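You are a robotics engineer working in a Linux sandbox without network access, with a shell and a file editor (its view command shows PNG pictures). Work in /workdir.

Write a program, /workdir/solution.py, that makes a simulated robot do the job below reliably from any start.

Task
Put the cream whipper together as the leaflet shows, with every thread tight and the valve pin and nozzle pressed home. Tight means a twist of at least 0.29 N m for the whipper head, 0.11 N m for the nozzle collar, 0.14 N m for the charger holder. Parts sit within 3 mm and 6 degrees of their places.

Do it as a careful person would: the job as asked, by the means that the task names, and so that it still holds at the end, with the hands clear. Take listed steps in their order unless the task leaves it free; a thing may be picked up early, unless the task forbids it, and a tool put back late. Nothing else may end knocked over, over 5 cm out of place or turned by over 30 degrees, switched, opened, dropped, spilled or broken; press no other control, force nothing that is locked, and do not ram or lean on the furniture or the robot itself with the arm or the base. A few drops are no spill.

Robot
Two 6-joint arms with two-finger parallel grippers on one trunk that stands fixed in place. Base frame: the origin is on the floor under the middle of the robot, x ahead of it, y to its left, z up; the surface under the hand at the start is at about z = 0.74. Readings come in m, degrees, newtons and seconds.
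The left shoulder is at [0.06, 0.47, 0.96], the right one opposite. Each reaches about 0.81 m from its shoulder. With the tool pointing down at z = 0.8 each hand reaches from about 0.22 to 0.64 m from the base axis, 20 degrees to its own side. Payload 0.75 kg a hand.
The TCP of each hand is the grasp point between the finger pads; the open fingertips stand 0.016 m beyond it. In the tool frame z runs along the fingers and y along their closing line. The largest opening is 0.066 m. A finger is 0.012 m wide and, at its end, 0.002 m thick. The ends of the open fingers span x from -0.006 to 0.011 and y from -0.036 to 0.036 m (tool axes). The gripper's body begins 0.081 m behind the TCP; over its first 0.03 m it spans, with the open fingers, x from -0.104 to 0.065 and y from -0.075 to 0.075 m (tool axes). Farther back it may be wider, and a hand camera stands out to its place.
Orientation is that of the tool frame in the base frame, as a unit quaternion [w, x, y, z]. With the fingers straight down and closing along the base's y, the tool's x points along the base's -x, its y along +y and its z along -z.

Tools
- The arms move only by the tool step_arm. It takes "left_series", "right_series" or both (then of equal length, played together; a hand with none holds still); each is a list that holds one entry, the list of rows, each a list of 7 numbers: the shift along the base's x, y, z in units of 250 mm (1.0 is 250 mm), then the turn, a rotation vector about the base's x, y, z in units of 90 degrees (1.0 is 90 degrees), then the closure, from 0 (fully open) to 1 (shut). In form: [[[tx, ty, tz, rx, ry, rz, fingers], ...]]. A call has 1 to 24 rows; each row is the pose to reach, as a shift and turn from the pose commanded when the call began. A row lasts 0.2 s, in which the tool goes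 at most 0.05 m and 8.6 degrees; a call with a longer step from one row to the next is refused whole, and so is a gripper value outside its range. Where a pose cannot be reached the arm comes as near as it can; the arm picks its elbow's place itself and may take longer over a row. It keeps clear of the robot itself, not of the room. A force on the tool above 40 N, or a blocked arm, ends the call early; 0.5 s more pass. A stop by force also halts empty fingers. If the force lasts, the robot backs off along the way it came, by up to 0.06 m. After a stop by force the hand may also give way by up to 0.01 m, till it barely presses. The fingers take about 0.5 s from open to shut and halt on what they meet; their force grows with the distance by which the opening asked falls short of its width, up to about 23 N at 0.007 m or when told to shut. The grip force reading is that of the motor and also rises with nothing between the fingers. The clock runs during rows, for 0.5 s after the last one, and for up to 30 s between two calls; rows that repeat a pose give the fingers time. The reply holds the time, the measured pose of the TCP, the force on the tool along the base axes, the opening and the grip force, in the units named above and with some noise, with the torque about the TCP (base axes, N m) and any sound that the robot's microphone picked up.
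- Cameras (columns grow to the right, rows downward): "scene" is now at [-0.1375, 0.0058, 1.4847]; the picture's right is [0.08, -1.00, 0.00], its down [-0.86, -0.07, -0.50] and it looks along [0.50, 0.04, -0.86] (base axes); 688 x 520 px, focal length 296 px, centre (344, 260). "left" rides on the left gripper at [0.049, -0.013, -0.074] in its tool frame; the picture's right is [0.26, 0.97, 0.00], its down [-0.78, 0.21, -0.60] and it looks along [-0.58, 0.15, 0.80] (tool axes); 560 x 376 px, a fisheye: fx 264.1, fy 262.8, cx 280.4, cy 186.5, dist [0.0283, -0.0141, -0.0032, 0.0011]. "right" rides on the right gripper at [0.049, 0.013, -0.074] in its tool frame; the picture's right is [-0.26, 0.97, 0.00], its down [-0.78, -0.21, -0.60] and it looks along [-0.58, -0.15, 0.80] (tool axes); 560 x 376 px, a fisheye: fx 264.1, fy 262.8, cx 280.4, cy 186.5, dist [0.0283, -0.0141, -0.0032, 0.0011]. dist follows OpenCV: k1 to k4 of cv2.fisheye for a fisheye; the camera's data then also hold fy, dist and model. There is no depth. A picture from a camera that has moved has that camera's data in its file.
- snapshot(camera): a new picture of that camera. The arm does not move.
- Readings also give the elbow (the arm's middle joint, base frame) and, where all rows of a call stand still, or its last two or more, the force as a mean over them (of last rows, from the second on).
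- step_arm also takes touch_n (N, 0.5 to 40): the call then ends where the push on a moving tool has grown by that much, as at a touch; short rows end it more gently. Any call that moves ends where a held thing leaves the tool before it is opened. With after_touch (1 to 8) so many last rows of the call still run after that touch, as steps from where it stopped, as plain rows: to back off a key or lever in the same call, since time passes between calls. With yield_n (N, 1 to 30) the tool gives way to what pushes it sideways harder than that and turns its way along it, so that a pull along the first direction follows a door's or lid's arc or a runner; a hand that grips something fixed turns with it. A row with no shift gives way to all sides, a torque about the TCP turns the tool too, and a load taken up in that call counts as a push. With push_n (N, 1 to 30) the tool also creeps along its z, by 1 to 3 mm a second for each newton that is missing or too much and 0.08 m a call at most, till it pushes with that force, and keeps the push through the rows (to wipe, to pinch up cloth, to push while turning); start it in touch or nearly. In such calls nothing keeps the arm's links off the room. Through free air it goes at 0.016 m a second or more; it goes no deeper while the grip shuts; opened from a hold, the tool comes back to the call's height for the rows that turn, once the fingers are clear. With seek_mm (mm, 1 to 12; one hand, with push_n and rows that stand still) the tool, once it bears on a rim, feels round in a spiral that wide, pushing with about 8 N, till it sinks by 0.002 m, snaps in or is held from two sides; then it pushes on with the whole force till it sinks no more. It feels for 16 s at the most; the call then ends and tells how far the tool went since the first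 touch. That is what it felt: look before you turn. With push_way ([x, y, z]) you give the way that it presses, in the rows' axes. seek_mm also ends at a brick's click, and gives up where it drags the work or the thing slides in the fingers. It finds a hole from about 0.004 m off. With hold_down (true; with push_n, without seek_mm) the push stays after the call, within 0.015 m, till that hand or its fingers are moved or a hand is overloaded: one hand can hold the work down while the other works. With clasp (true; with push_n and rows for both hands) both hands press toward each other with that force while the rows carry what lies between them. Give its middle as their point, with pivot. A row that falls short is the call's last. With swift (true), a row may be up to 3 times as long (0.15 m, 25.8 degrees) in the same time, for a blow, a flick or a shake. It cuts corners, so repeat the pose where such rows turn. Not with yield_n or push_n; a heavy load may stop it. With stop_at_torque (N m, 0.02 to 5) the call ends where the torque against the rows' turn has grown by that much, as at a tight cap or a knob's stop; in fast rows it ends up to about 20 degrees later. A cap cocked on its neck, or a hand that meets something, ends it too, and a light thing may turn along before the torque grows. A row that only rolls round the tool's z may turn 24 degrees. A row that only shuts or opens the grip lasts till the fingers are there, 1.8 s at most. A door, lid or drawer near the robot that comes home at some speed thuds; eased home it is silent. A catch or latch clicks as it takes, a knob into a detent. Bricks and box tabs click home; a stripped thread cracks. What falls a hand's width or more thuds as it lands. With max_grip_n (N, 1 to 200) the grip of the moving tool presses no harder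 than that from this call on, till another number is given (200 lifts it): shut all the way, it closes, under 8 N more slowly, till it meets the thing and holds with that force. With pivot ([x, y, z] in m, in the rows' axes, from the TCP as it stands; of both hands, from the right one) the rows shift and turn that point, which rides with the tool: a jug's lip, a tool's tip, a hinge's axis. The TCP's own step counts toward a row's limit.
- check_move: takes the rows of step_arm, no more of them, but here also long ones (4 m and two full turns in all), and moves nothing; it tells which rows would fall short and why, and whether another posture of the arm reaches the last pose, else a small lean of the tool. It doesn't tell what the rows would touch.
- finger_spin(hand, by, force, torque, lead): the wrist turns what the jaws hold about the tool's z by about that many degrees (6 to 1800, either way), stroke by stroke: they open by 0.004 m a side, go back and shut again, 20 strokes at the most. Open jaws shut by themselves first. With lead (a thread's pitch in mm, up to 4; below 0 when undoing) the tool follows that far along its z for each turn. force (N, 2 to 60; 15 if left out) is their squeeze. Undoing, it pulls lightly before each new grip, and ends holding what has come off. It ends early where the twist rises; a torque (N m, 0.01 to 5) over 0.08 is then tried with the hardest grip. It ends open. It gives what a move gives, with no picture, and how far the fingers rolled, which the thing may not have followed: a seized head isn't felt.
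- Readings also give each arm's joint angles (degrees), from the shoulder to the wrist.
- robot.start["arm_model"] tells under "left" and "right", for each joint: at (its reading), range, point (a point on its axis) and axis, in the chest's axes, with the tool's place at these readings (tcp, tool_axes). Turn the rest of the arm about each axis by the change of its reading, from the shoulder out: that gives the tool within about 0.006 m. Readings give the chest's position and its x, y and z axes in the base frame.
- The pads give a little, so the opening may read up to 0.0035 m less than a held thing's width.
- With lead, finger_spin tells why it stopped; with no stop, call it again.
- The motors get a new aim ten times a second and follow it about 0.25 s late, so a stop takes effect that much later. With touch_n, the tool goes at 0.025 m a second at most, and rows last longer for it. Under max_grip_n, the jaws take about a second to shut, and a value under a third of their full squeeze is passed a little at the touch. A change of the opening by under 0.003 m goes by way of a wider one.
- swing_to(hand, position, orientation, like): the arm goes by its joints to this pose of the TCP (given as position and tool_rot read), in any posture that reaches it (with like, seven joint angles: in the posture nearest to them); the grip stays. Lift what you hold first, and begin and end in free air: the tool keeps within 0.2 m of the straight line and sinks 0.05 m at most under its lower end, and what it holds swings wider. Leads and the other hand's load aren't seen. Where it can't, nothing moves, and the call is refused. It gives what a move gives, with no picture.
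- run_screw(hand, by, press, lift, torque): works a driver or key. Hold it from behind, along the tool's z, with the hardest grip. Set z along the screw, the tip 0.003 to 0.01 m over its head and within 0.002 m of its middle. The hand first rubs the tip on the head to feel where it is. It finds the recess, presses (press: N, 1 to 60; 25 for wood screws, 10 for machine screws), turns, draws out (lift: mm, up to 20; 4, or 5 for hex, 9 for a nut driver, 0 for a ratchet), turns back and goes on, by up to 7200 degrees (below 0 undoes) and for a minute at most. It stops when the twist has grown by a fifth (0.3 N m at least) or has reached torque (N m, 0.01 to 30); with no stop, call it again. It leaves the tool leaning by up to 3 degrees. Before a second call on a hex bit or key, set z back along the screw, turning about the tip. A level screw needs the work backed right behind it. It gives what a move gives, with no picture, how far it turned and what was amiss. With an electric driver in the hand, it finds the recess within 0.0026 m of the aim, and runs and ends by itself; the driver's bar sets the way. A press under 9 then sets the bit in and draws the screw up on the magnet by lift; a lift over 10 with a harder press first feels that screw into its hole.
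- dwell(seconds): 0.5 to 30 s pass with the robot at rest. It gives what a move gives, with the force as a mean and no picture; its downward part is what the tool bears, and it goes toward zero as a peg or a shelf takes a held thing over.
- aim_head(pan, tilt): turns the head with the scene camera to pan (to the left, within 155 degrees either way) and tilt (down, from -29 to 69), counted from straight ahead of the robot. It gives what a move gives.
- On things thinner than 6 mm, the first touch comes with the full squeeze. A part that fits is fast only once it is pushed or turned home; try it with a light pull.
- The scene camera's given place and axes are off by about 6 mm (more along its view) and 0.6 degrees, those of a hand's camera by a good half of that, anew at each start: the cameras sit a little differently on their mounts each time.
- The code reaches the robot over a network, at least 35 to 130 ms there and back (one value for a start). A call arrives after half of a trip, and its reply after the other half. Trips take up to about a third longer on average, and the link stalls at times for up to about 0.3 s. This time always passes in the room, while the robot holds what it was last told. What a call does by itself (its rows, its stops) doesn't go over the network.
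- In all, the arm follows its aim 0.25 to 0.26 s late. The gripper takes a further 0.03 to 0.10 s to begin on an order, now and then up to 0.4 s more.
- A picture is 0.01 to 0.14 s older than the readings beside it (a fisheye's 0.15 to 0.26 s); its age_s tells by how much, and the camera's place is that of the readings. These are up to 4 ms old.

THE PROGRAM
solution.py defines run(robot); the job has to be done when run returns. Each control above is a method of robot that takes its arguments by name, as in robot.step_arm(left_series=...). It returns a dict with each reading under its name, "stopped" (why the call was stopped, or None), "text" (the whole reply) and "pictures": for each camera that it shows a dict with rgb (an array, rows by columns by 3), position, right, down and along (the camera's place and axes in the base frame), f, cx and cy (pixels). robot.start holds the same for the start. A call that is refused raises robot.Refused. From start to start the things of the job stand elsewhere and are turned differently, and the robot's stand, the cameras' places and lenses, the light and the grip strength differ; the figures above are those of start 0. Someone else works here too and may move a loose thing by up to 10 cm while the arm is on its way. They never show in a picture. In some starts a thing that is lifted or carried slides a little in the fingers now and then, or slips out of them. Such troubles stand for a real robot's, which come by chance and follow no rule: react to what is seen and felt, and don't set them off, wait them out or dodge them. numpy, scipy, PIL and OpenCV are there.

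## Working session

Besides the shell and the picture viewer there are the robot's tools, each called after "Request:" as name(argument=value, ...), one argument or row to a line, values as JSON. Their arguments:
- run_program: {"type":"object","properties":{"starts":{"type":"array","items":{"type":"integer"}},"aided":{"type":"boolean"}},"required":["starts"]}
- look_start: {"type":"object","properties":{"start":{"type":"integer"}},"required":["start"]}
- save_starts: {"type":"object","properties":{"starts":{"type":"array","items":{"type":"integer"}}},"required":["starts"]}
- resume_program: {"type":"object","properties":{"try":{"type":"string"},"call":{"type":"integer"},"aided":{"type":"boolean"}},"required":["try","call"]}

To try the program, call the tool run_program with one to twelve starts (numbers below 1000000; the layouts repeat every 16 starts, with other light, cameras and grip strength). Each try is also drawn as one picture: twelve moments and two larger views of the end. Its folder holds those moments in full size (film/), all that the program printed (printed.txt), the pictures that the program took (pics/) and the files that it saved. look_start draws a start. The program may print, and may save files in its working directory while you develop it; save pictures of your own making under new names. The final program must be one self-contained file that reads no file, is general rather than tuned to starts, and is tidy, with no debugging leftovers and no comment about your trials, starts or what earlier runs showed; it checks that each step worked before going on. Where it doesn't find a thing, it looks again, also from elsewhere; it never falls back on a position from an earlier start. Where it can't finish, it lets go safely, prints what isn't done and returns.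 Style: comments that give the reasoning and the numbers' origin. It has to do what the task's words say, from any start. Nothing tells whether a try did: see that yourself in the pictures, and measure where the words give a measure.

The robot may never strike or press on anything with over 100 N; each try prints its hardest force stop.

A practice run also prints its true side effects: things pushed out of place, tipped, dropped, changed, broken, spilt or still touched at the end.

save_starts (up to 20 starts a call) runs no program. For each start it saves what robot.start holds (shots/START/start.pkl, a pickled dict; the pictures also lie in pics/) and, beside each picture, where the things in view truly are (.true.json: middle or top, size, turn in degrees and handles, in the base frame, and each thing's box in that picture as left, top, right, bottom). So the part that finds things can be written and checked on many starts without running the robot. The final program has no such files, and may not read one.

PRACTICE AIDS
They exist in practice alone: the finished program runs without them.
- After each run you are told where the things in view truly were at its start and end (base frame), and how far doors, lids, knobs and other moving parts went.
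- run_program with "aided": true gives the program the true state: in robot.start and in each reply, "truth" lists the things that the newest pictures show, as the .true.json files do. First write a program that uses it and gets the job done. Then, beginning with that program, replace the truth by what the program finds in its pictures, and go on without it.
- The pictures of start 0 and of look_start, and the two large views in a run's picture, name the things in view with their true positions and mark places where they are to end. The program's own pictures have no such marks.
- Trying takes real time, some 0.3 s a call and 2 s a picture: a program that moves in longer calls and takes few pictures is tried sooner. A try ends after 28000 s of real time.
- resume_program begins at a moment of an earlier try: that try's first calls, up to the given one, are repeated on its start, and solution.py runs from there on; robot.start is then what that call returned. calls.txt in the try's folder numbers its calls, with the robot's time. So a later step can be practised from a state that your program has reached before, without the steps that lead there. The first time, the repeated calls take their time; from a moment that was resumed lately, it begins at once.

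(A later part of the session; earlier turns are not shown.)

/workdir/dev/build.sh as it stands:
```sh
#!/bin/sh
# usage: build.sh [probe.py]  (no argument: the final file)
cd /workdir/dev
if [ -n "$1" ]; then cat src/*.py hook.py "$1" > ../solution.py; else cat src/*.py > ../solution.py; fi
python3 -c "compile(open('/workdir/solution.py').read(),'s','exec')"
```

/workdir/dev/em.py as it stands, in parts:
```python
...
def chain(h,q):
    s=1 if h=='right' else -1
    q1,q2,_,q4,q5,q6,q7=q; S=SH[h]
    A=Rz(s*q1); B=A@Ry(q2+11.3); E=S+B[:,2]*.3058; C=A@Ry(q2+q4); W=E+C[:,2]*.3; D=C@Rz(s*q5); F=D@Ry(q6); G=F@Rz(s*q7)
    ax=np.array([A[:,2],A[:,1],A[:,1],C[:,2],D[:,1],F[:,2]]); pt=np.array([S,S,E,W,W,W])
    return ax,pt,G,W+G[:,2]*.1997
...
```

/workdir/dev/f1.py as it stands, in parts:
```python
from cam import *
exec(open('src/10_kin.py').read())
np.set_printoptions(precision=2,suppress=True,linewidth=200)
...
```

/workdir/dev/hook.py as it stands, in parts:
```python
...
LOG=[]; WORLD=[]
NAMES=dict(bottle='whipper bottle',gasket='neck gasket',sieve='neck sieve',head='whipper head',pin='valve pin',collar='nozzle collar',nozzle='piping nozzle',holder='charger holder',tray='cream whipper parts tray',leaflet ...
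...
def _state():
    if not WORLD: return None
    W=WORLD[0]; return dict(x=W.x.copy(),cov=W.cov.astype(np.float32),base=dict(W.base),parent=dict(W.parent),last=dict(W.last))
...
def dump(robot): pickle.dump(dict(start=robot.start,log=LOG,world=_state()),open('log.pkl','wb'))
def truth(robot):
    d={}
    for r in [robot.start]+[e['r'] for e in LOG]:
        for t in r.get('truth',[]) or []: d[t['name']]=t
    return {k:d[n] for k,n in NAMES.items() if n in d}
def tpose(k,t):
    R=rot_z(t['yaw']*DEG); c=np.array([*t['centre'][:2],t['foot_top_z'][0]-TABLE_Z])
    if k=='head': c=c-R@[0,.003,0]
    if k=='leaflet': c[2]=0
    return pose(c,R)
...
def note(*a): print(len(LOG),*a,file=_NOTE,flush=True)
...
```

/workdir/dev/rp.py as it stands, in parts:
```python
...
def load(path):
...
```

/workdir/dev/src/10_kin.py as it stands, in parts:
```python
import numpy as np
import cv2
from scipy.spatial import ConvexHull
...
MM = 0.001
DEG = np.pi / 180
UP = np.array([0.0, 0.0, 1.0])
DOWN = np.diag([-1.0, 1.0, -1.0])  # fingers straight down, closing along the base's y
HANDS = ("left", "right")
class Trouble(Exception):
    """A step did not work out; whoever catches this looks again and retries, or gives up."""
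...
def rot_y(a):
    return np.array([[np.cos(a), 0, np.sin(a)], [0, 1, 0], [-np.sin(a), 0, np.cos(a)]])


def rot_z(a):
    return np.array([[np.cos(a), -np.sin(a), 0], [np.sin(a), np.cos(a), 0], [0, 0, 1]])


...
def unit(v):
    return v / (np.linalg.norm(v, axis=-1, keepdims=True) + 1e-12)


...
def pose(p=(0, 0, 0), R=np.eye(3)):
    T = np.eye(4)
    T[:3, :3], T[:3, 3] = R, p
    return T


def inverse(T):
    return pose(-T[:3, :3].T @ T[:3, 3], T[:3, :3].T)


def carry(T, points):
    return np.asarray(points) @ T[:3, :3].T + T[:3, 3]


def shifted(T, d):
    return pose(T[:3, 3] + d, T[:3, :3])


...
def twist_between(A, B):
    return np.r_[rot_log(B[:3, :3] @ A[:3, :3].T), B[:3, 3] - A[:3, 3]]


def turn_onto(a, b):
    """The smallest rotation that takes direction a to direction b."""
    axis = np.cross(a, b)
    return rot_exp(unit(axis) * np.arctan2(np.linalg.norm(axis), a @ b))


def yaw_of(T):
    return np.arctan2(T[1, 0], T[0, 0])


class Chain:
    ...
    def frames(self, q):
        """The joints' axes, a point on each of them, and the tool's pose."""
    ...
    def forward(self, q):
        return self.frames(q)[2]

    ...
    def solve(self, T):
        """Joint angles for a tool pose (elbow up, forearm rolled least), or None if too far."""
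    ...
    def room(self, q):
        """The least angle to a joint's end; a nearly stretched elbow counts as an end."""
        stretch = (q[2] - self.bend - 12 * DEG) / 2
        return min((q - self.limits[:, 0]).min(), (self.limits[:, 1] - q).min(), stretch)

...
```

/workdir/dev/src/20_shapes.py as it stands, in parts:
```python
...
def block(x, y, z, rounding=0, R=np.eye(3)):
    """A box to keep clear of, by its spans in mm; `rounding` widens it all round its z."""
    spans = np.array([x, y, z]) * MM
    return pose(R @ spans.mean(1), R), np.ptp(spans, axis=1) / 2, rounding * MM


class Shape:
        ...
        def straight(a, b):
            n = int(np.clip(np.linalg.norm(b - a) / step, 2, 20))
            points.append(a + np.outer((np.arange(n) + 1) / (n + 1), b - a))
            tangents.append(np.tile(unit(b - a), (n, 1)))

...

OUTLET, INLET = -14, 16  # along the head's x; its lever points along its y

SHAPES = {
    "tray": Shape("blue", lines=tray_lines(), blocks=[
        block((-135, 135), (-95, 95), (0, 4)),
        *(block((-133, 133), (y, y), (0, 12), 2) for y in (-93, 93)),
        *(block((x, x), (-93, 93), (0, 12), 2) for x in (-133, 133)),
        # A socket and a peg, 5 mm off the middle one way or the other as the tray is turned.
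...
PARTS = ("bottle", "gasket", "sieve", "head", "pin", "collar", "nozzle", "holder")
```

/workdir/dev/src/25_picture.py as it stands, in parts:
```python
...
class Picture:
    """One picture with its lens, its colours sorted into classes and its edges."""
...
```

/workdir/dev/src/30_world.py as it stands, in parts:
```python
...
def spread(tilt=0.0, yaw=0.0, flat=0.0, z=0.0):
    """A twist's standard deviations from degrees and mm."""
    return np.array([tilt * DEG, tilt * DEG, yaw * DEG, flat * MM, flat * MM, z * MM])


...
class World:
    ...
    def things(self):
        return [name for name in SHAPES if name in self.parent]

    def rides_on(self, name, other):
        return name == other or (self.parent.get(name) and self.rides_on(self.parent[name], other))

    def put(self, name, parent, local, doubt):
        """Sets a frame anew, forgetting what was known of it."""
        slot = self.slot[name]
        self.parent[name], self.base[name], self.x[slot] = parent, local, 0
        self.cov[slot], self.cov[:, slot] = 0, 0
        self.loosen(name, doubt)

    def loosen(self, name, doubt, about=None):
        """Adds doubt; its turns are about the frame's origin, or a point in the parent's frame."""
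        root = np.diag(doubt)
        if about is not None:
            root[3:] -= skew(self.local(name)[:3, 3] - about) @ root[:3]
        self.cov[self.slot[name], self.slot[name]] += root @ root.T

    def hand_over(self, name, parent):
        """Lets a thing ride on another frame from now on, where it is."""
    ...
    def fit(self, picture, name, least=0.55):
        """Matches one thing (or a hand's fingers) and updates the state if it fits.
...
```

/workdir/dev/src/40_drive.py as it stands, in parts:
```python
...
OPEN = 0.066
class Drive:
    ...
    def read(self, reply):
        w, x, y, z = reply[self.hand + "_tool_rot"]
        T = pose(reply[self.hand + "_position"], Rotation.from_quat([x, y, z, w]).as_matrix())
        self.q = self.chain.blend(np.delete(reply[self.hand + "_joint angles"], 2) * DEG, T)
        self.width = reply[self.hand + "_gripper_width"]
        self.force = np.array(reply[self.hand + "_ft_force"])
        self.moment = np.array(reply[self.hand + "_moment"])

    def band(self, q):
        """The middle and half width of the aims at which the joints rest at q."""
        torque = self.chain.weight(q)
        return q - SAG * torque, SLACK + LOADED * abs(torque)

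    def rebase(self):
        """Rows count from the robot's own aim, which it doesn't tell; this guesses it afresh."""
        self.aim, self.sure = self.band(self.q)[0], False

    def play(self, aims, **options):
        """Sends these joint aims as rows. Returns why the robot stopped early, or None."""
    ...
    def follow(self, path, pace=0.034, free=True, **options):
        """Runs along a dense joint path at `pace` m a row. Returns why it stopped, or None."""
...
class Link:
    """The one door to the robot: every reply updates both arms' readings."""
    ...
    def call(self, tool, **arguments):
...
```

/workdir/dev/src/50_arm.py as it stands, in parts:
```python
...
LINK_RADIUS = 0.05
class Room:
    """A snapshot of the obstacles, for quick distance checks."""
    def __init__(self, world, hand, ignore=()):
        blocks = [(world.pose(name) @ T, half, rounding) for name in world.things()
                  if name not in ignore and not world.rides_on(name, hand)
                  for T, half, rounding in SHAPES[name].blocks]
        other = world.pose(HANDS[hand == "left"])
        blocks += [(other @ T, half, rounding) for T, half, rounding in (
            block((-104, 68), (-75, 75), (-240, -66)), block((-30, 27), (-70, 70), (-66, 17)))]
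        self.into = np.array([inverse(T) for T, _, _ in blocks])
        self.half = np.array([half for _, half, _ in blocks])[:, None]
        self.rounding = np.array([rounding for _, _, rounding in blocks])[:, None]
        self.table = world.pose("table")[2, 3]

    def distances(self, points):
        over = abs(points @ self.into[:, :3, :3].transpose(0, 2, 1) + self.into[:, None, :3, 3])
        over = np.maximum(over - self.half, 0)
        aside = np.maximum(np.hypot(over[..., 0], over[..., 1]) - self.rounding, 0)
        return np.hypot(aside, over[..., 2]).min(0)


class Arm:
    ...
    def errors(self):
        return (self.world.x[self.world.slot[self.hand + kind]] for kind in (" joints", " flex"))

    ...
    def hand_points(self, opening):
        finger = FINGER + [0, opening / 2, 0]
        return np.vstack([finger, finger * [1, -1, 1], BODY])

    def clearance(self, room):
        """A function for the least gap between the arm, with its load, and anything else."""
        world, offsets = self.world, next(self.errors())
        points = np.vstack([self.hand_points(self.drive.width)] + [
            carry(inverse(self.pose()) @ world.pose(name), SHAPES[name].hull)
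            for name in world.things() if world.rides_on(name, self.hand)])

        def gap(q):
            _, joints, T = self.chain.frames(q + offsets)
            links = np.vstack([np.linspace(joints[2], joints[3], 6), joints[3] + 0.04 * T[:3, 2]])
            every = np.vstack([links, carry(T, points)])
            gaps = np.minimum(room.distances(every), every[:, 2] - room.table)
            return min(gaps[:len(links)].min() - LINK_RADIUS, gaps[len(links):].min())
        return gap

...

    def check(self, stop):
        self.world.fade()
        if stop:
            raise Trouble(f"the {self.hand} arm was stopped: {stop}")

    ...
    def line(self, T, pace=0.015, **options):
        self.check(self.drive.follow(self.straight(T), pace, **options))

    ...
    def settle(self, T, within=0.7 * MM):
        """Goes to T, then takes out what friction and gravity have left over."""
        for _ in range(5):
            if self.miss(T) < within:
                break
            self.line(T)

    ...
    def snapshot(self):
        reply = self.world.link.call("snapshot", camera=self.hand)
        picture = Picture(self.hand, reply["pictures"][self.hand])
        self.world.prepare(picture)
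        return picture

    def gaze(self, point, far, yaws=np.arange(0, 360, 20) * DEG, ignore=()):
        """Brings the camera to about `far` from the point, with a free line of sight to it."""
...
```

```bash
cd /workdir/dev; python3 - <<'E'
s=open('src/20_shapes.py').read()
s=s.replace('''        block((-135, 135), (-95, 95), (0, 4)),
''','')
open('src/20_shapes.py','w').write(s)

s=open('src/50_arm.py').read()
old=s[s.index('    def clearance(self, room):'):s.index('    def check(self, stop):')]
new='''    def clearance(self, room, opening=None):
        """A function for the least gap between the arm, with its load, and anything else.

        With `opening` it is for work close in: the load and the fingers' height don't count.
        """
        world, offsets = self.world, next(self.errors())
        points = [self.hand_points(opening or self.drive.width)] + [
            carry(inverse(self.pose()) @ world.pose(name), SHAPES[name].hull)
            for name in world.things() if world.rides_on(name, self.hand) and not opening]
        points = np.vstack(points)
        low = np.r_[[True] * 7, points[:, 2] < (-0.02 if opening else 1)]
        radius = np.r_[[LINK_RADIUS] * 7, np.zeros(len(points))]

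        def gap(q):
            _, joints, T = self.chain.frames(q + offsets)
            every = np.vstack([np.linspace(joints[2], joints[3], 6), joints[3] + 0.04 * T[:3, 2],
                               carry(T, points)])
            return min((room.distances(every) - radius).min(),
                       (every[:, 2] - radius)[low].min() - room.floor)
        return gap

    def travel(self, goal, margin=0.03):
        """Goes to these joint readings through free air, by way of raised poses if need be."""
        gap, start = self.clearance(Room(self.world, self.hand)), self.drive.q
        ends = [(self.chain.forward(q)[:3, 3], gap(q)) for q in (start, goal)]
        random = self.world.random

        def leg(a, b):
            """The joint-straight path, if it keeps the margin; less only near a tighter end."""
            path = np.linspace(a, b, 3 + int(abs(b - a) @ [0.5, 0.5, 0.4, 0.2, 0.2, 0.12] / 0.012))
            for q in path[random.permutation(len(path))]:
                here = self.chain.forward(q)[:3, 3]
                if gap(q) < min(margin, *(0.8 * least + 0.15 * np.linalg.norm(here - end) - MM
                                          for end, least in ends)):
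                    return None
            return path

        def raised(q, shift):
            """The hand drawn up, and toward the shoulder as far as reach demands."""
            T = self.chain.forward(q)
            inward = unit((self.chain.shoulder - T[:3, 3]) * [1, 1, 0])
            for pull in np.arange(0, 0.2, 0.02):
                up = self.chain.solve(shifted(T, shift + pull * inward))
                if up is not None and self.chain.room(np.r_[up[:5], 0]) > 4 * DEG:
                    return np.r_[up[:5], q[5]]
            return q

        heights = (0, 0.04, 0.09, 0.15, 0.22, 0.3)
        lifts = [np.outer(pair, UP) for pair in sorted(product(heights, heights), key=sum)]
        lifts += list(random.uniform([-0.12, -0.12, 0], [0.12, 0.12, 0.3], (400, 2, 3)))
        for a, b in lifts:
            stops = [start, raised(start, a), raised(goal, b), goal]
            legs = []
            for ends_of_leg in zip(stops, stops[1:]):
                legs.append(leg(*ends_of_leg))
                if legs[-1] is None:
                    break
            else:
                self.check(self.drive.follow(np.vstack(legs)))
                return
        raise Trouble(f"no free way for the {self.hand} arm")

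'''
s=s.replace(old,new).replace('''        self.table = world.pose("table")[2, 3]''','''        self.floor = world.pose("table")[2, 3] + TRAY_FLOOR''')
open('src/50_arm.py','w').write(s)
s=open('src/10_kin.py').read()
s=s.replace('import numpy as np\nimport cv2','from itertools import product\n\nimport cv2\nimport numpy as np')
open('src/10_kin.py','w').write(s)
s=open('src/20_shapes.py').read()
s=s.replace('OUTLET, INLET =','TRAY_FLOOR = 4 * MM\nOUTLET, INLET =')
open('src/20_shapes.py','w').write(s)
E
cat > src/60_hands.py <<'E'


# ---------------------------------------------------------------------------------------------
# Taking a part and setting it down.
# ---------------------------------------------------------------------------------------------

# From and to which height the pads lie on each part, and its width there.
GRIPS = {name: np.array(sizes) * MM for name, sizes in {
    "bottle": (134, 151, 47), "gasket": (0.5, 7.4, 59.4), "sieve": (24, 31, 46.6),
    "head": (8, 29, 60), "pin": (12, 21, 12), "collar": (11, 27, 24),
    "nozzle": (2, 12.6, 18.4), "holder": (60, 78, 24.8)}.items()}
TIP = 16.5 * MM
ROUND = np.arange(-180, 180, 15) * DEG


def grip_pose(name, yaw, lean):
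    """The tool's pose in a part's frame: the pads are always square to the part's axis."""
    low, high, _ = GRIPS[name]
    R = rot_z(yaw) @ DOWN @ rot_y(lean)
    return pose(UP * (low + high) / 2 - R[:, 2] * (TIP - (high - low) / 2), R)


class Hand(Arm):
    def look(self):
        """Takes a picture and matches everything known to it; returns how well each fits."""
        picture, world = self.snapshot(), self.world
        eye = picture.pose[:3, 3]
        names = sorted(set(world.things()) - {"leaflet"},
                       key=lambda name: -SHAPES[name].radius / np.linalg.norm(world.pose(name)[:3, 3] - eye))
        return {name: world.fit(picture, name) for name in names}

    def best(self, options, opening, ignore):
        """Of these (cost, tool pose, way back), the cheapest that is in reach and has room."""
        gap = self.clearance(Room(self.world, self.hand, ignore), opening)
        found = []
        for cost, T, back, tag in sorted(options, key=lambda option: option[0]):
            if found and cost > min(found)[0]:
                break
            joints = [self.joints(shifted(T, k * back), 8 * DEG) for k in (0, 0.5, 1)]
            if all(q is not None for q in joints):
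                least = min(gap(q) for q in joints)
                if least > 1.5 * MM:
                    cost += 30 * max(0, 0.015 - least) + 0.05 * abs(joints[0] - self.drive.q).sum()
                    found.append((cost, len(found), tag))
        if not found:
            raise Trouble(f"no room or reach for the {self.hand} hand")
        return min(found)[2]

    def grip_on(self, name, yaw, lean):
        """Where the tool must be for this grip, and the way back from it that frees the view."""
        P = self.world.pose(name)
        T = P @ grip_pose(name, yaw, lean)
        hull = carry(P, SHAPES[name].hull)[:, 2]
        tips = carry(T, self.hand_points(OPEN))[:, 2].min()
        T = shifted(T, UP * max(0, hull.min() + 0.5 * MM - tips))
        return T, T[:3, 2] * (hull.max() + 0.025 - tips) / T[2, 2]

    def take(self, name, leans, yaws=ROUND):
        world, width = self.world, GRIPS[name][2]
        opening = min(OPEN, width + 0.016)
        if name == "head":
            yaws = [yaw for yaw in yaws if abs(np.sin(yaw)) > 0.7]  # clear of the lever
        options = []
        for yaw, lean in product(yaws, leans):
            T, back = self.grip_on(name, yaw, lean)
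            if T[2, 2] < -0.5:
                options.append((2 * abs(lean), T, back, (yaw, lean)))
        grip = self.best(options, opening, [name])
        self.travel(self.joints(shifted(*self.grip_on(name, *grip)), 0))
        world.loosen(name, spread(0, 3, 2, 0))
        if (self.look()[name] or 0) < 0.5:
            raise Trouble(f"the {name} is not where it was")
        self.drive.grip(opening)
        T, back = self.grip_on(name, *grip)
        self.settle(shifted(T, back * 0.02 / np.linalg.norm(back)), 1.2 * MM)
        self.look()
        self.settle(self.grip_on(name, *grip)[0], 1.0 * MM)
        self.drive.grip(0, max_grip_n=200)
        self.hold(name)

    def hold(self, name):
        """Once the pads have shut on a part, it lies midway between them and square to them."""
        world = self.world
        if not -4.5 * MM < self.drive.width - GRIPS[name][2] < 1.5 * MM:
            raise Trouble(f"the {name} is not in the grip")
        local = inverse(self.pose()) @ world.pose(name)
        middle = UP * GRIPS[name][:2].mean()
        pads = carry(local, middle) * [1, 0, 1]
        R = turn_onto(local[:3, 2], unit(local[:3, 2] * [1, 0, 1])) @ local[:3, :3]
        world.put(name, self.hand, pose(pads - R @ middle, R), spread())
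        world.loosen(name, np.array([0.7 * DEG, 2 * DEG, 2 * DEG, MM, 0.4 * MM, MM]), pads)

    def tool_for(self, name, P):
        """The tool's pose that brings the held part's axis to P's, turned as little as can be."""
        now = self.world.pose(name)
        P = pose(P[:3, 3], turn_onto(now[:3, 2], P[:3, 2]) @ now[:3, :3])
        return P @ inverse(self.world.local(name))

    def bring(self, name, P, rise, yaws=ROUND):
        """Carries the held part to `rise` over the pose P, at whichever turn suits the arm."""
        into = inverse(self.world.local(name))
        tools = [P @ pose(R=rot_z(yaw)) @ into for yaw in yaws]
        T = self.best([(0, T, rise * UP, T) for T in tools], min(OPEN, GRIPS[name][2] + 0.01), [])
        self.travel(self.joints(shifted(T, rise * UP), 0))
E
cat >> hook.py <<'E'
import os
def mark(label):
    W=WORLD[0]; L=W.link
    pickle.dump(dict(world=_state(),n=len(LOG)+BASE[0],start=START[0] if START else L.robot.start,drives={h:(d.aim,d.closure,d.sure,d.q,d.width) for h,d in L.drives.items()}),open('mark_%s.pkl'%label,'wb'))
    note('MARK',label,len(LOG)+BASE[0])
BASE=[0]; START=[]
def restore(robot,path):
    import types
    M=pickle.load(open('/workdir/runs/'+path+'.pkl','rb')); BASE[0]=M['n']; START[:]=[M['start']]
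    L=Link(types.SimpleNamespace(start=M['start'])); W=World(L); L.robot=robot
    W.x,W.cov,W.base,W.parent,W.last=[M['world'][k] for k in('x','cov','base','parent','last')]; W.cov=W.cov.astype(float)
    for h,d in L.drives.items(): d.aim,d.closure,d.sure,d.q,d.width=M['drives'][h]
    return L,W
def tr(name):
    for e in LOG[::-1]:
        for t in e['r'].get('truth',[]) or []:
            if t['name']==NAMES[name]: return t
def tnote(W,*names):
    for n in names:
        t=tr(n); P=W.pose(n); c=carry(P,SHAPES[n].middle)
        note('  ',n,'true',t and (t['centre'],t['foot_top_z'],'yaw',t['yaw'],'tilt',t['tilt']),'est',(c*1000).round(1),'foot',round(P[2,3]*1000,1),'yaw',round(yaw_of(P)/DEG),'tilt',round(np.arccos(min(1,P[2,2]))/DEG,1))
def said(): note('   >>',LOG[-1]['r']['text'].split('\n')[0][:400], '| stopped',LOG[-1]['r']['stopped'])
_look=Hand.look
def _look2(self):
    r=_look(self); note('look',self.hand,{k:round(float(v),2) for k,v in r.items() if v is not None}); return r
Hand.look=_look2
E
cat > p7.py <<'E'
def begin(robot):
    L=Link(robot); W=World(L); A={h:Hand(W,h) for h in HANDS}
    for h in HANDS:
        s=1 if h=='left' else -1; d=L.drives[h]
        d.follow(np.linspace(d.q,home(A[h]),40))
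    L.call('aim_head',pan=0,tilt=55)
    p=Picture('scene',L.call('snapshot',camera='scene')['pictures']['scene'])
    for k,t in truth(robot).items():
        if t['tilt']==0 or k=='leaflet': W.put(k,'table',tpose(k,t),spread(0,1,1,0))
    return L,W,A
def home(a):
    s=1 if a.hand=='left' else -1
    return a.chain.solve(pose([0.22,s*0.40,1.08],rot_z(-s*20*DEG)@DOWN))
def calib(W,a):
    c=W.pose('tray')[:3,3]
    for y in (0,80,-80):
        try:
            p=a.gaze(c,.3,np.array([y-10,y,y+10])*DEG,ignore=PARTS)
            for n in W.things():
                if n!='leaflet': W.fit(p,n)
        except Trouble as e: note(e)
def st(a,tag=''):
    d=a.drive; note('  st',tag,'p',(a.pose()[:3,3]*1000).round(1),'q6',round(d.q[5]/DEG,1),'w',round(d.width*1000,1),'F',d.force,'M',d.moment)
def lower(a,name,P,over,pace=.004):
    T=a.tool_for(name,P)
    s=a.drive.follow(a.straight(shifted(T,-UP*over)),pace,free=False); st(a,'lowered %s'%s)
def release(a,name,parent,opening=None):
    W=a.world; W.hand_over(name,parent); W.loosen(name,spread(1,2,1,1))
    a.drive.grip(opening or min(OPEN,GRIPS[name][2]+.012)); a.drive.rebase()
    T=a.pose(); a.line(shifted(T,-T[:3,2]*.035)); a.drive.grip(OPEN); a.look(); tnote(W,name,'bottle')
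def lift(a,name,h=.03):
    a.line(shifted(a.pose(),UP*h)); st(a,'lifted'); a.look(); tnote(a.world,name)
def fit_on(a,name,base,off,top,over=.004,yaws=ROUND):
    W=a.world; tgt=lambda z: pose(carry(W.pose(base),[off*MM,0,z*MM]))
    a.bring(name,tgt(top),.03,yaws); W.loosen(base,spread(0,1,1,0)); a.look(); tnote(W,name,base)
    for h in (12,4):
        a.settle(a.tool_for(name,tgt(top+h))); a.look()
    a.settle(a.tool_for(name,tgt(top+3))); a.look(); tnote(W,name,base); st(a,'above')
    return tgt
LEANS=np.array([0,15,-15,30,-30,40,-40])*DEG
def ferry(A,name,spot):
    a=A['left']; W=a.world
    a.take(name,LEANS); st(a,'took'); lift(a,name)
    P=pose([*spot,W.pose('table')[2,3]]); a.bring(name,P,.03); a.look(); lower(a,name,P,.002); release(a,name,'table')
    Q=W.local(name); W.put(name,'table',pose(Q[:3,3]*[1,1,0],rot_z(yaw_of(Q))),spread(0,2,1,0))
    a.travel(home(a))
E
cat p7.py > e7.py; cat >> e7.py <<'E'
def main(robot):
    L,W,A=begin(robot); R=A['right']
    calib(W,A['left']); A['left'].travel(home(A['left'])); calib(W,R); mark('cal')
    R.take('bottle',[0]); st(R,'took'); lift(R,'bottle',.02)
    P=pose([.46,-.41,W.pose('table')[2,3]]); R.bring('bottle',P,.02); R.look(); lower(R,'bottle',P,.002); release(R,'bottle','table')
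    Q=W.local('bottle'); W.put('bottle','table',pose(Q[:3,3]*[1,1,0],rot_z(yaw_of(Q))),spread(0,2,1,0)); mark('bottle')
    R.take('gasket',LEANS); st(R,'took'); lift(R,'gasket')
    tgt=fit_on(R,'gasket','bottle',0,152); lower(R,'gasket',tgt(130),.003); release(R,'gasket','bottle'); mark('gasket')
    R.take('sieve',LEANS); st(R,'took'); lift(R,'sieve')
    tgt=fit_on(R,'sieve','bottle',0,152); lower(R,'sieve',tgt(128),.003); release(R,'sieve','bottle'); mark('sieve')
    R.take('head',[0]); st(R,'took'); lift(R,'head')
    tgt=fit_on(R,'head','bottle',0,160); mark('head'); lower(R,'head',tgt(138),.003); R.look(); tnote(W,'head','bottle')
E
./build.sh e7.py
```

```text
(no output)
```

Request:
run_program(
  starts=[3,7],
  aided=true,
)

```text
start 3: the program ran to its end; ended at 204 s after 131 calls; force stops 0; side effects: whipper head is still touched; picture: runs/010_start3/film.png
truly, at the start (base frame, m): whipper bottle middle [0.311, -0.193, 0.816], turned 59.0 degrees; neck gasket middle [0.43, -0.039, 0.748], turned 94.0 degrees; neck sieve middle [0.36, 0.099, 0.76], turned -112.0 degrees; whipper head middle [0.434, -0.238, 0.762], turned -94.0 degrees; valve pin middle [0.587, 0.055, 0.751], turned -45.0 degrees; nozzle collar middle [0.52, 0.21, 0.76], turned -7.0 degrees; piping nozzle middle [0.436, 0.091, 0.759], turned 125.0 degrees; charger holder middle [0.308, 0.177, 0.783], turned 145.0 degrees; cream whipper parts tray middle [0.41, 0.03, 0.749], turned -90.0 degrees; cream whipper leaflet middle [0.665, -0.228, 0.873], turned -89.0 degrees
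truly, at the end (base frame, m): whipper bottle middle [0.461, -0.41, 0.816], turned 16.0 degrees; neck gasket middle [0.461, -0.41, 0.874], turned 46.0 degrees; neck sieve middle [0.462, -0.409, 0.884], turned -164.0 degrees; whipper head middle [0.464, -0.411, 0.907], turned -119.0 degrees; valve pin middle [0.587, 0.055, 0.751], turned -45.0 degrees; nozzle collar middle [0.52, 0.21, 0.76], turned -7.0 degrees; piping nozzle middle [0.436, 0.091, 0.759], turned 124.0 degrees; charger holder middle [0.308, 0.177, 0.783], turned 145.0 degrees; cream whipper leaflet middle [0.665, -0.228, 0.873], turned -89.0 degrees

start 7: the program ran to its end; ended at 74 s after 38 calls; force stops 0; side effects: none; picture: runs/010_start7/film.png
truly, at the start (base frame, m): whipper bottle middle [0.316, -0.14, 0.816], turned -7.0 degrees; neck gasket middle [0.29, 0.281, 0.744], turned 24.0 degrees; neck sieve middle [0.308, 0.116, 0.76], turned 172.0 degrees; whipper head middle [0.436, -0.113, 0.762], turned -43.0 degrees; valve pin middle [0.297, -0.063, 0.751], turned 145.0 degrees; nozzle collar middle [0.502, 0.145, 0.76], turned -128.0 degrees; piping nozzle middle [0.364, -0.07, 0.755], turned -19.0 degrees; charger holder middle [0.379, 0.273, 0.783], turned -11.0 degrees; cream whipper parts tray middle [0.36, 0.08, 0.749], turned -90.0 degrees; cream whipper leaflet middle [0.614, -0.146, 0.873], turned -85.0 degrees
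truly, at the end (base frame, m): whipper bottle middle [0.46, -0.413, 0.816], turned -47.0 degrees; neck gasket middle [0.29, 0.281, 0.744], turned 24.0 degrees; neck sieve middle [0.308, 0.116, 0.76], turned 172.0 degrees; whipper head middle [0.436, -0.113, 0.762], turned -43.0 degrees; nozzle collar middle [0.502, 0.145, 0.76], turned -128.0 degrees; piping nozzle middle [0.364, -0.07, 0.755], turned -19.0 degrees; charger holder middle [0.379, 0.273, 0.783], turned -11.0 degrees; cream whipper leaflet middle [0.614, -0.146, 0.873], turned -85.0 degrees
Traceback (most recent call last):
  File "solution.py", line 1114, in run
    try: main(robot)
         ~~~~^^^^^^^
  File "solution.py", line 1195, in main
    R.take('gasket',LEANS); st(R,'took'); lift(R,'gasket')
    ~~~~~~^^^^^^^^^^^^^^^^
  File "solution.py", line 1043, in take
    grip = self.best(options, opening, [name])
  File "solution.py", line 1021, in best
    raise Trouble(f"no room or reach for the {self.hand} hand")
<run_path>.Trouble: no room or reach for the right hand
```

```bash
cd /workdir; cut -c1-230 runs/010_start3/notes.txt
```

```text
19 MARK cal 19
21 look right {'bottle': 0.85, 'head': 0.86}
26 look right {'bottle': 0.86, 'head': 0.84}
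28   st took p [ 310.8 -193.7  892.4] q6 124.6 w 47.9 F [-1.4 -1.7  4.6] M [ 0.1  -0.01 -0.03]
29   st lifted p [ 308.8 -196.6  906.1] q6 124.6 w 47.9 F [-0.1  0.3 -7.3] M [ 0.13 -0.03 -0.05]
30 look right {'bottle': 0.92, 'head': 0.83}
30    bottle true ([0.308, -0.197, 0.83], [0.753, 0.906], 'yaw', 59.0, 'tilt', 1) est [ 308.2 -197.3  831. ] foot 755.3 yaw 60 tilt 0.6
32 look right {'bottle': 0.9}
33   st lowered None p [ 460.2 -410.2  892. ] q6 130.5 w 47.9 F [-0.8  0.2  6.6] M [ 0.11  0.34 -0.01]
37 look right {'bottle': 0.86}
37    bottle true ([0.459, -0.41, 0.816], [0.74, 0.892], 'yaw', 14.0, 'tilt', 0) est [ 460.1 -410.3  817. ] foot 741.4 yaw 14 tilt 0.1
37    bottle true ([0.459, -0.41, 0.816], [0.74, 0.892], 'yaw', 14.0, 'tilt', 0) est [ 460.1 -410.3  817. ] foot 741.4 yaw 14 tilt 0.1
37 MARK bottle 37
39 look right {'gasket': 0.86, 'head': 0.76, 'tray': 0.97}
43 look right {'gasket': 0.83, 'head': 0.69, 'tray': 1.0}
48   st took p [430.1 -38.3 763.2] q6 137.1 w 59.0 F [-2.7 -4.1  2.1] M [-0.11 -0.07 -0.01]
49   st lifted p [430.2 -38.9 790.4] q6 137.3 w 59.0 F [ 3.1  3.2 -4.5] M [ 0.15 -0.04 -0.02]
50 look right {'gasket': 0.73, 'head': 0.74, 'tray': 1.0}
50    gasket true ([0.43, -0.039, 0.775], [0.771, 0.779], 'yaw', 94.0, 'tilt', 0) est [430.3 -39.2 776. ] foot 772.3 yaw 94 tilt 1.1
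52 look right {'gasket': 0.74, 'bottle': 0.87, 'head': 0.74}
52    gasket true ([0.46, -0.408, 0.928], [0.923, 0.933], 'yaw', 45.0, 'tilt', 2) est [ 460.6 -406.7  928.9] foot 925.2 yaw 45 tilt 0.7
52    bottle true ([0.459, -0.41, 0.816], [0.74, 0.892], 'yaw', 14.0, 'tilt', 0) est [ 459.8 -409.   817.1] foot 741.5 yaw 14 tilt 0.0
55 look right {'gasket': 0.77, 'bottle': 0.9, 'head': 0.74}
61 look right {'gasket': 0.72, 'bottle': 0.9, 'head': 0.73}
62 look right {'gasket': 0.75, 'bottle': 0.92, 'head': 0.74}
62    gasket true ([0.459, -0.409, 0.9], [0.895, 0.905], 'yaw', 45.0, 'tilt', 1) est [ 459.3 -408.3  900.7] foot 897.0 yaw 45 tilt 0.2
62    bottle true ([0.459, -0.41, 0.816], [0.74, 0.892], 'yaw', 14.0, 'tilt', 0) est [ 459.6 -408.9  817.2] foot 741.6 yaw 14 tilt 0.0
62   st above p [ 459.7 -408.7  914.8] q6 144.3 w 59.0 F [-2.9 -0.9  0.1] M [-0.03 -0.01  0.  ]
63   st lowered None p [ 466.3 -406.8  900.5] q6 144.3 w 59.0 F [-0.6 -0.5 20.8] M [0.01 0.16 0.01]
67 look right {'gasket': 0.38, 'bottle': 0.93, 'head': 0.77}
67    gasket true ([0.461, -0.409, 0.888], [0.874, 0.902], 'yaw', 46.0, 'tilt', 20) est [ 466.5 -406.3  886.3] foot 882.6 yaw 45 tilt 2.2
67    bottle true ([0.459, -0.41, 0.816], [0.74, 0.892], 'yaw', 14.0, 'tilt', 0) est [ 459.7 -408.8  817.1] foot 741.5 yaw 13 tilt 0.0
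67 MARK gasket 67
69 look right {'sieve': 1.0, 'holder': 0.96, 'nozzle': 1.0, 'tray': 1.0}
76 look right {'sieve': 1.0, 'holder': 0.95, 'nozzle': 0.95, 'tray': 1.0}
82   st took p [358.1  92.1 783.5] q6 144.1 w 45.5 F [-1.1 -2.1  1.2] M [ 0.05 -0.1  -0.06]
83   st lifted p [358.2  91.9 810.8] q6 146.0 w 45.5 F [ 0.6  0.8 -4.3] M [ 0.13 -0.06 -0.04]
84 look right {'sieve': 1.0, 'holder': 0.96, 'nozzle': 0.98, 'tray': 1.0}
84    sieve true ([0.359, 0.099, 0.787], [0.771, 0.803], 'yaw', -112.0, 'tilt', 0) est [359.1  98.7 789. ] foot 773.4 yaw -112 tilt 0.4
86 look right {'sieve': 0.97, 'head': 0.71, 'holder': 0.9, 'nozzle': 0.89, 'pin': 0.85, 'tray': 0.88}
86    sieve true ([0.459, -0.408, 0.939], [0.923, 0.955], 'yaw', -165.0, 'tilt', 0) est [ 459.1 -409.1  940.2] foot 924.6 yaw -165 tilt 0.2
86    bottle true ([0.459, -0.41, 0.816], [0.74, 0.892], 'yaw', 14.0, 'tilt', 0) est [ 459.6 -408.9  818. ] foot 742.3 yaw 13 tilt 0.0
89 look right {'sieve': 0.97, 'head': 0.75, 'nozzle': 0.75, 'pin': 1.0, 'tray': 0.95}
94 look right {'gasket': 0.43, 'sieve': 0.99, 'head': 0.73, 'nozzle': 0.78, 'pin': 1.0, 'tray': 0.84}
95 look right {'gasket': 0.52, 'sieve': 0.99, 'head': 0.69, 'nozzle': 0.78, 'pin': 0.8, 'tray': 0.86}
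95    sieve true ([0.459, -0.409, 0.913], [0.897, 0.929], 'yaw', -165.0, 'tilt', 0) est [ 459.2 -409.   913.4] foot 897.7 yaw -166 tilt 0.5
95    bottle true ([0.459, -0.41, 0.816], [0.74, 0.892], 'yaw', 14.0, 'tilt', 0) est [ 459.6 -408.9  818.1] foot 742.4 yaw 13 tilt 0.0
95   st above p [ 453.5 -412.5  935.4] q6 137.0 w 45.5 F [-5.1  0.1 -0.4] M [-0.08 -0.01  0.04]
96   st lowered None p [ 455.9 -411.6  909.6] q6 131.5 w 45.8 F [ 1.5 -1.3  7.4] M [0.01 0.11 0.05]
100 look right {'gasket': 0.41, 'sieve': 0.74, 'bottle': 0.58, 'head': 0.73, 'tray': 0.85}
100    sieve true ([0.46, -0.409, 0.887], [0.867, 0.908], 'yaw', -165.0, 'tilt', 9) est [ 461.2 -408.7  888.4] foot 872.8 yaw -166 tilt 1.3
100    bottle true ([0.46, -0.41, 0.816], [0.74, 0.892], 'yaw', 16.0, 'tilt', 0) est [ 461.1 -409.3  818.3] foot 742.6 yaw 13 tilt 0.0
100 MARK sieve 100
102 look right {'head': 0.76}
108 look right {'head': 0.75}
112   st took p [ 430.2 -238.4  766.2] q6 68.2 w 58.6 F [-0.8  0.3  3.1] M [ 0.23 -0.11 -0.04]
113   st lifted p [ 429.  -240.5  794.7] q6 68.3 w 58.6 F [ 1.7  1.2 -6. ] M [ 0.07 -0.08 -0.07]
114 look right {'head': 0.77}
114    head true ([0.432, -0.241, 0.791], [0.768, 0.814], 'yaw', -94.0, 'tilt', 1) est [ 429.7 -241.1  793.8] foot 771.6 yaw -94 tilt 1.2
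116 look right {'head': 0.72, 'gasket': 0.68, 'bottle': 0.79}
116    head true ([0.464, -0.407, 0.954], [0.931, 0.977], 'yaw', -120.0, 'tilt', 1) est [ 462.7 -406.3  956.4] foot 934.2 yaw -120 tilt 0.3
116    bottle true ([0.46, -0.41, 0.816], [0.74, 0.892], 'yaw', 16.0, 'tilt', 0) est [ 460.5 -410.3  817.7] foot 742.0 yaw 12 tilt 0.0
122 look right {'head': 0.72, 'gasket': 0.71, 'bottle': 0.88}
124 look right {'head': 0.73, 'gasket': 0.72, 'bottle': 0.82}
129 look right {'head': 0.74, 'gasket': 0.59, 'bottle': 0.85}
129    head true ([0.462, -0.412, 0.924], [0.901, 0.948], 'yaw', -120.0, 'tilt', 1) est [ 460.7 -410.8  927.4] foot 905.2 yaw -120 tilt 0.1
129    bottle true ([0.46, -0.41, 0.816], [0.74, 0.892], 'yaw', 16.0, 'tilt', 0) est [ 460.6 -410.3  817.5] foot 741.8 yaw 14 tilt 0.0
129   st above p [ 460.4 -409.9  928.2] q6 70.9 w 58.6 F [-5.1 -0.6 -1.4] M [ 0.06  0.13 -0.05]
129 MARK head 129
130   st lowered None p [ 462.3 -409.2  909.8] q6 71.4 w 58.6 F [-4.1 -0.5 17.7] M [-0.18  0.4   0.01]
131 look right {'head': 0.47, 'gasket': 0.69, 'bottle': 0.41}
131    head true ([0.464, -0.411, 0.907], [0.884, 0.929], 'yaw', -119.0, 'tilt', 1) est [ 462.7 -409.8  908.8] foot 886.6 yaw -120 tilt 1.0
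131    bottle true ([0.461, -0.41, 0.816], [0.74, 0.893], 'yaw', 16.0, 'tilt', 1) est [ 460.6 -410.4  817.5] foot 741.9 yaw 14 tilt 0.0
```

View /workdir/runs/010_start3/film.png

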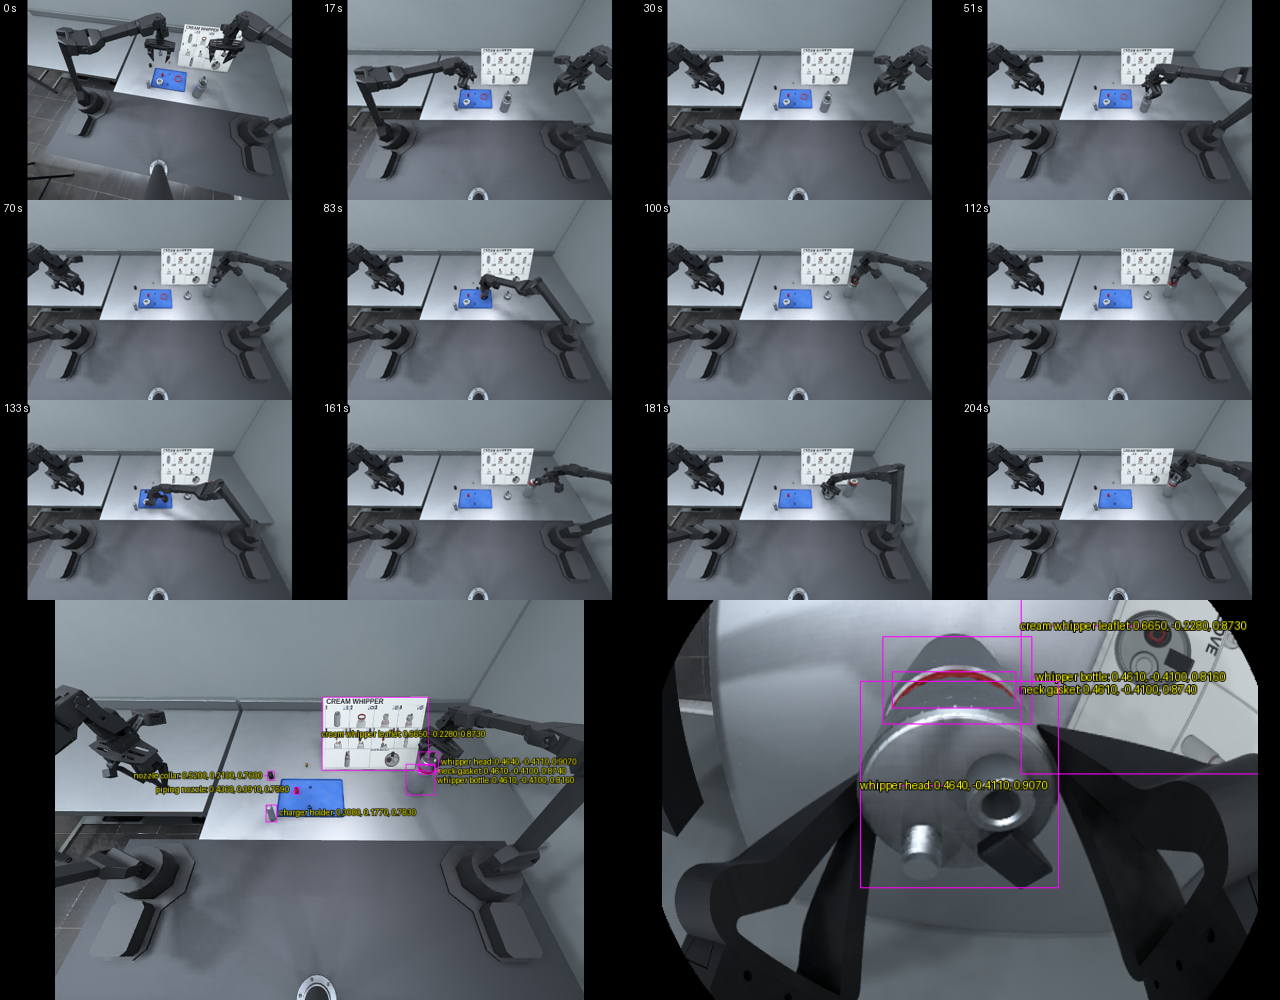

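```bash
cd /workdir/dev; cat > e8.py <<'E'
exec(open('/workdir/dev/p7.py').read())
def main(robot):
    L,W=restore(robot,'010_start3/mark_head'); R=Hand(W,'right'); d=R.drive
    R.line(shifted(R.pose(),UP*.03)); T0=R.pose()
    # repeatability of single-joint and two-joint descents
    for mode in ('all','park','one'):
        out=[]
        for k in range(6):
            R.settle(T0,.6*MM); A=R.pose(); q0=d.q.copy()
            if mode=='all': d.follow(R.straight(shifted(A,-UP*.005)),.004)
            else:
                q=R.joints(shifted(A,-UP*.005)); way=np.array([0,np.sign(q[1]-q0[1]),np.sign(q[2]-q0[2]),0,np.sign(q[4]-q0[4]),0])
                if mode=='one': q=q0+[0,.005/.4,0,0,0,0]; way=np.array([0,1,0,0,0,0])
                m,h=d.band(q); d.play([m+way*h]*3)
            out.append(twist_between(A,R.pose())[3:]/MM); note(mode,out[-1],(d.q-q0)/DEG)
        note(mode,'mean',np.mean(out,0),'sd',np.std(out,0))
    # is the noise per call or per row?
    R.settle(T0); m,h=d.band(d.q)
    for k in range(8):
        q0=d.q.copy(); d.play([m]*(3 if k<4 else 12)); note('rest',(d.q-q0)/DEG,R.pose()[:3,3]/MM,d.force)
E
./build.sh e8.py; sed -n 125,131p ../runs/010_start3/calls.txt
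```

```text
125 197.1 s step_arm
126 198.2 s step_arm
127 199.4 s step_arm
128 200.6 s step_arm
129 200.7 s snapshot
130 203.8 s step_arm
131 203.9 s snapshot
```

Request:
resume_program(
  try="010_start3",
  call=129,
  aided=true,
)

```text
start 3: the program ran to its end; ended at 325 s after 97 calls; force stops 0; side effects: whipper head is still touched; picture: runs/011_start3/film.png
truly, at the start (base frame, m): whipper bottle middle [0.311, -0.193, 0.816], turned 59.0 degrees; neck gasket middle [0.43, -0.039, 0.748], turned 94.0 degrees; neck sieve middle [0.36, 0.099, 0.76], turned -112.0 degrees; whipper head middle [0.434, -0.238, 0.762], turned -94.0 degrees; valve pin middle [0.587, 0.055, 0.751], turned -45.0 degrees; nozzle collar middle [0.52, 0.21, 0.76], turned -7.0 degrees; piping nozzle middle [0.436, 0.091, 0.759], turned 125.0 degrees; charger holder middle [0.308, 0.177, 0.783], turned 145.0 degrees; cream whipper parts tray middle [0.41, 0.03, 0.749], turned -90.0 degrees; cream whipper leaflet middle [0.665, -0.228, 0.873], turned -89.0 degrees
truly, at the end (base frame, m): whipper bottle middle [0.46, -0.409, 0.816], turned 14.0 degrees; neck gasket middle [0.46, -0.409, 0.874], turned 45.0 degrees; neck sieve middle [0.46, -0.409, 0.884], turned -165.0 degrees; whipper head middle [0.463, -0.413, 0.954], turned -119.0 degrees; valve pin middle [0.587, 0.055, 0.751], turned -45.0 degrees; nozzle collar middle [0.52, 0.21, 0.76], turned -7.0 degrees; piping nozzle middle [0.436, 0.091, 0.759], turned 125.0 degrees; charger holder middle [0.308, 0.177, 0.783], turned 145.0 degrees; cream whipper leaflet middle [0.665, -0.228, 0.873], turned -89.0 degrees
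```

```bash
cd /workdir; cut -c1-150 runs/011_start3/notes.txt
```

```text
2 all [ 1.18  0.06 -4.1 ] [-0.02  0.34  0.34 -0.   -0.85 -0.33]
6 all [ 0.07  0.12 -3.7 ] [ 0.04  0.3   0.31 -0.06 -0.49 -0.03]
10 all [ 0.79  1.26 -2.69] [ 0.17  0.06  0.46 -0.03 -0.94  0.18]
16 all [ 1.19  0.26 -2.7 ] [ 0.02  0.08  0.43 -0.02 -0.97  0.1 ]
22 all [-0.48 -0.08 -4.09] [ 0.02  0.21  0.53 -0.04 -0.63  0.01]
27 all [ 0.31 -0.06 -3.7 ] [-0.02  0.02  0.72  0.01 -1.12 -0.07]
27 all mean [ 0.51  0.26 -3.5 ] sd [0.61 0.46 0.59]
33 park [ 0.52  0.26 -3.5 ] [ 0.02  0.13  0.52  0.01 -0.92  0.04]
39 park [ 0.89  0.35 -2.51] [ 0.03  0.02  0.48 -0.01 -0.96  0.01]
41 park [ 1.52  0.08 -3.59] [-0.03  0.22  0.41  0.02 -1.03 -0.04]
46 park [ 1.7   0.17 -2.81] [-0.    0.18  0.31 -0.03 -0.94 -0.01]
49 park [-0.    0.03 -3.61] [ 0.    0.03  0.68 -0.   -0.99  0.09]
54 park [ 0.77  0.17 -3.23] [ 0.    0.06  0.57  0.   -1.05 -0.01]
54 park mean [ 0.9   0.18 -3.21] sd [0.58 0.11 0.42]
57 one [ 0.01 -0.1  -2.79] [ 0.03  0.4  -0.   -0.1  -0.    0.09]
63 one [-0.47  0.19 -5.92] [0.03 0.82 0.03 0.01 0.05 0.01]
69 one [ 0.03  0.1  -2.5 ] [-0.01  0.36 -0.    0.05 -0.02 -0.02]
72 one [ 0.22  0.01 -4.53] [-0.03  0.71 -0.09  0.05  0.05 -0.03]
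78 one [ 0.39  0.02 -3.71] [-0.03  0.56 -0.05  0.05 -0.05 -0.03]
84 one [-0.1   0.02 -2.71] [ 0.01  0.38 -0.   -0.01  0.02  0.04]
84 one mean [ 0.02  0.04 -3.69] sd [0.27 0.09 1.22]
90 rest [ 0.03  0.01 -0.12 -0.14  0.09 -0.01] [ 458.98 -411.5   955.81] [-5.2 -1.  -2.8]
91 rest [-0.01  0.04 -0.09 -0.    0.02 -0.  ] [ 459.37 -411.49  956.01] [-4.  -0.8 -3.5]
92 rest [-0.    0.   -0.04 -0.    0.01 -0.  ] [ 459.56 -411.49  956.2 ] [-4.9 -0.4 -2.6]
93 rest [-0.02 -0.01 -0.03  0.04  0.01 -0.02] [ 459.67 -411.48  956.41] [-3.1 -0.7 -2.7]
94 rest [ 0.04 -0.02 -0.05 -0.03  0.    0.03] [ 459.88 -411.28  956.8 ] [-3.5 -1.2 -2.6]
95 rest [-0.    0.01 -0.07 -0.    0.04 -0.  ] [ 460.09 -411.28  957.09] [-2.9  0.4 -2.3]
96 rest [-0.02  0.   -0.05  0.04  0.01 -0.02] [ 460.27 -411.27  957.3 ] [-1.8  0.7 -2.1]
97 rest [-0.    0.03 -0.04 -0.    0.02 -0.  ] [ 460.38 -411.27  957.3 ] [-0.8  0.7 -2.3]
```

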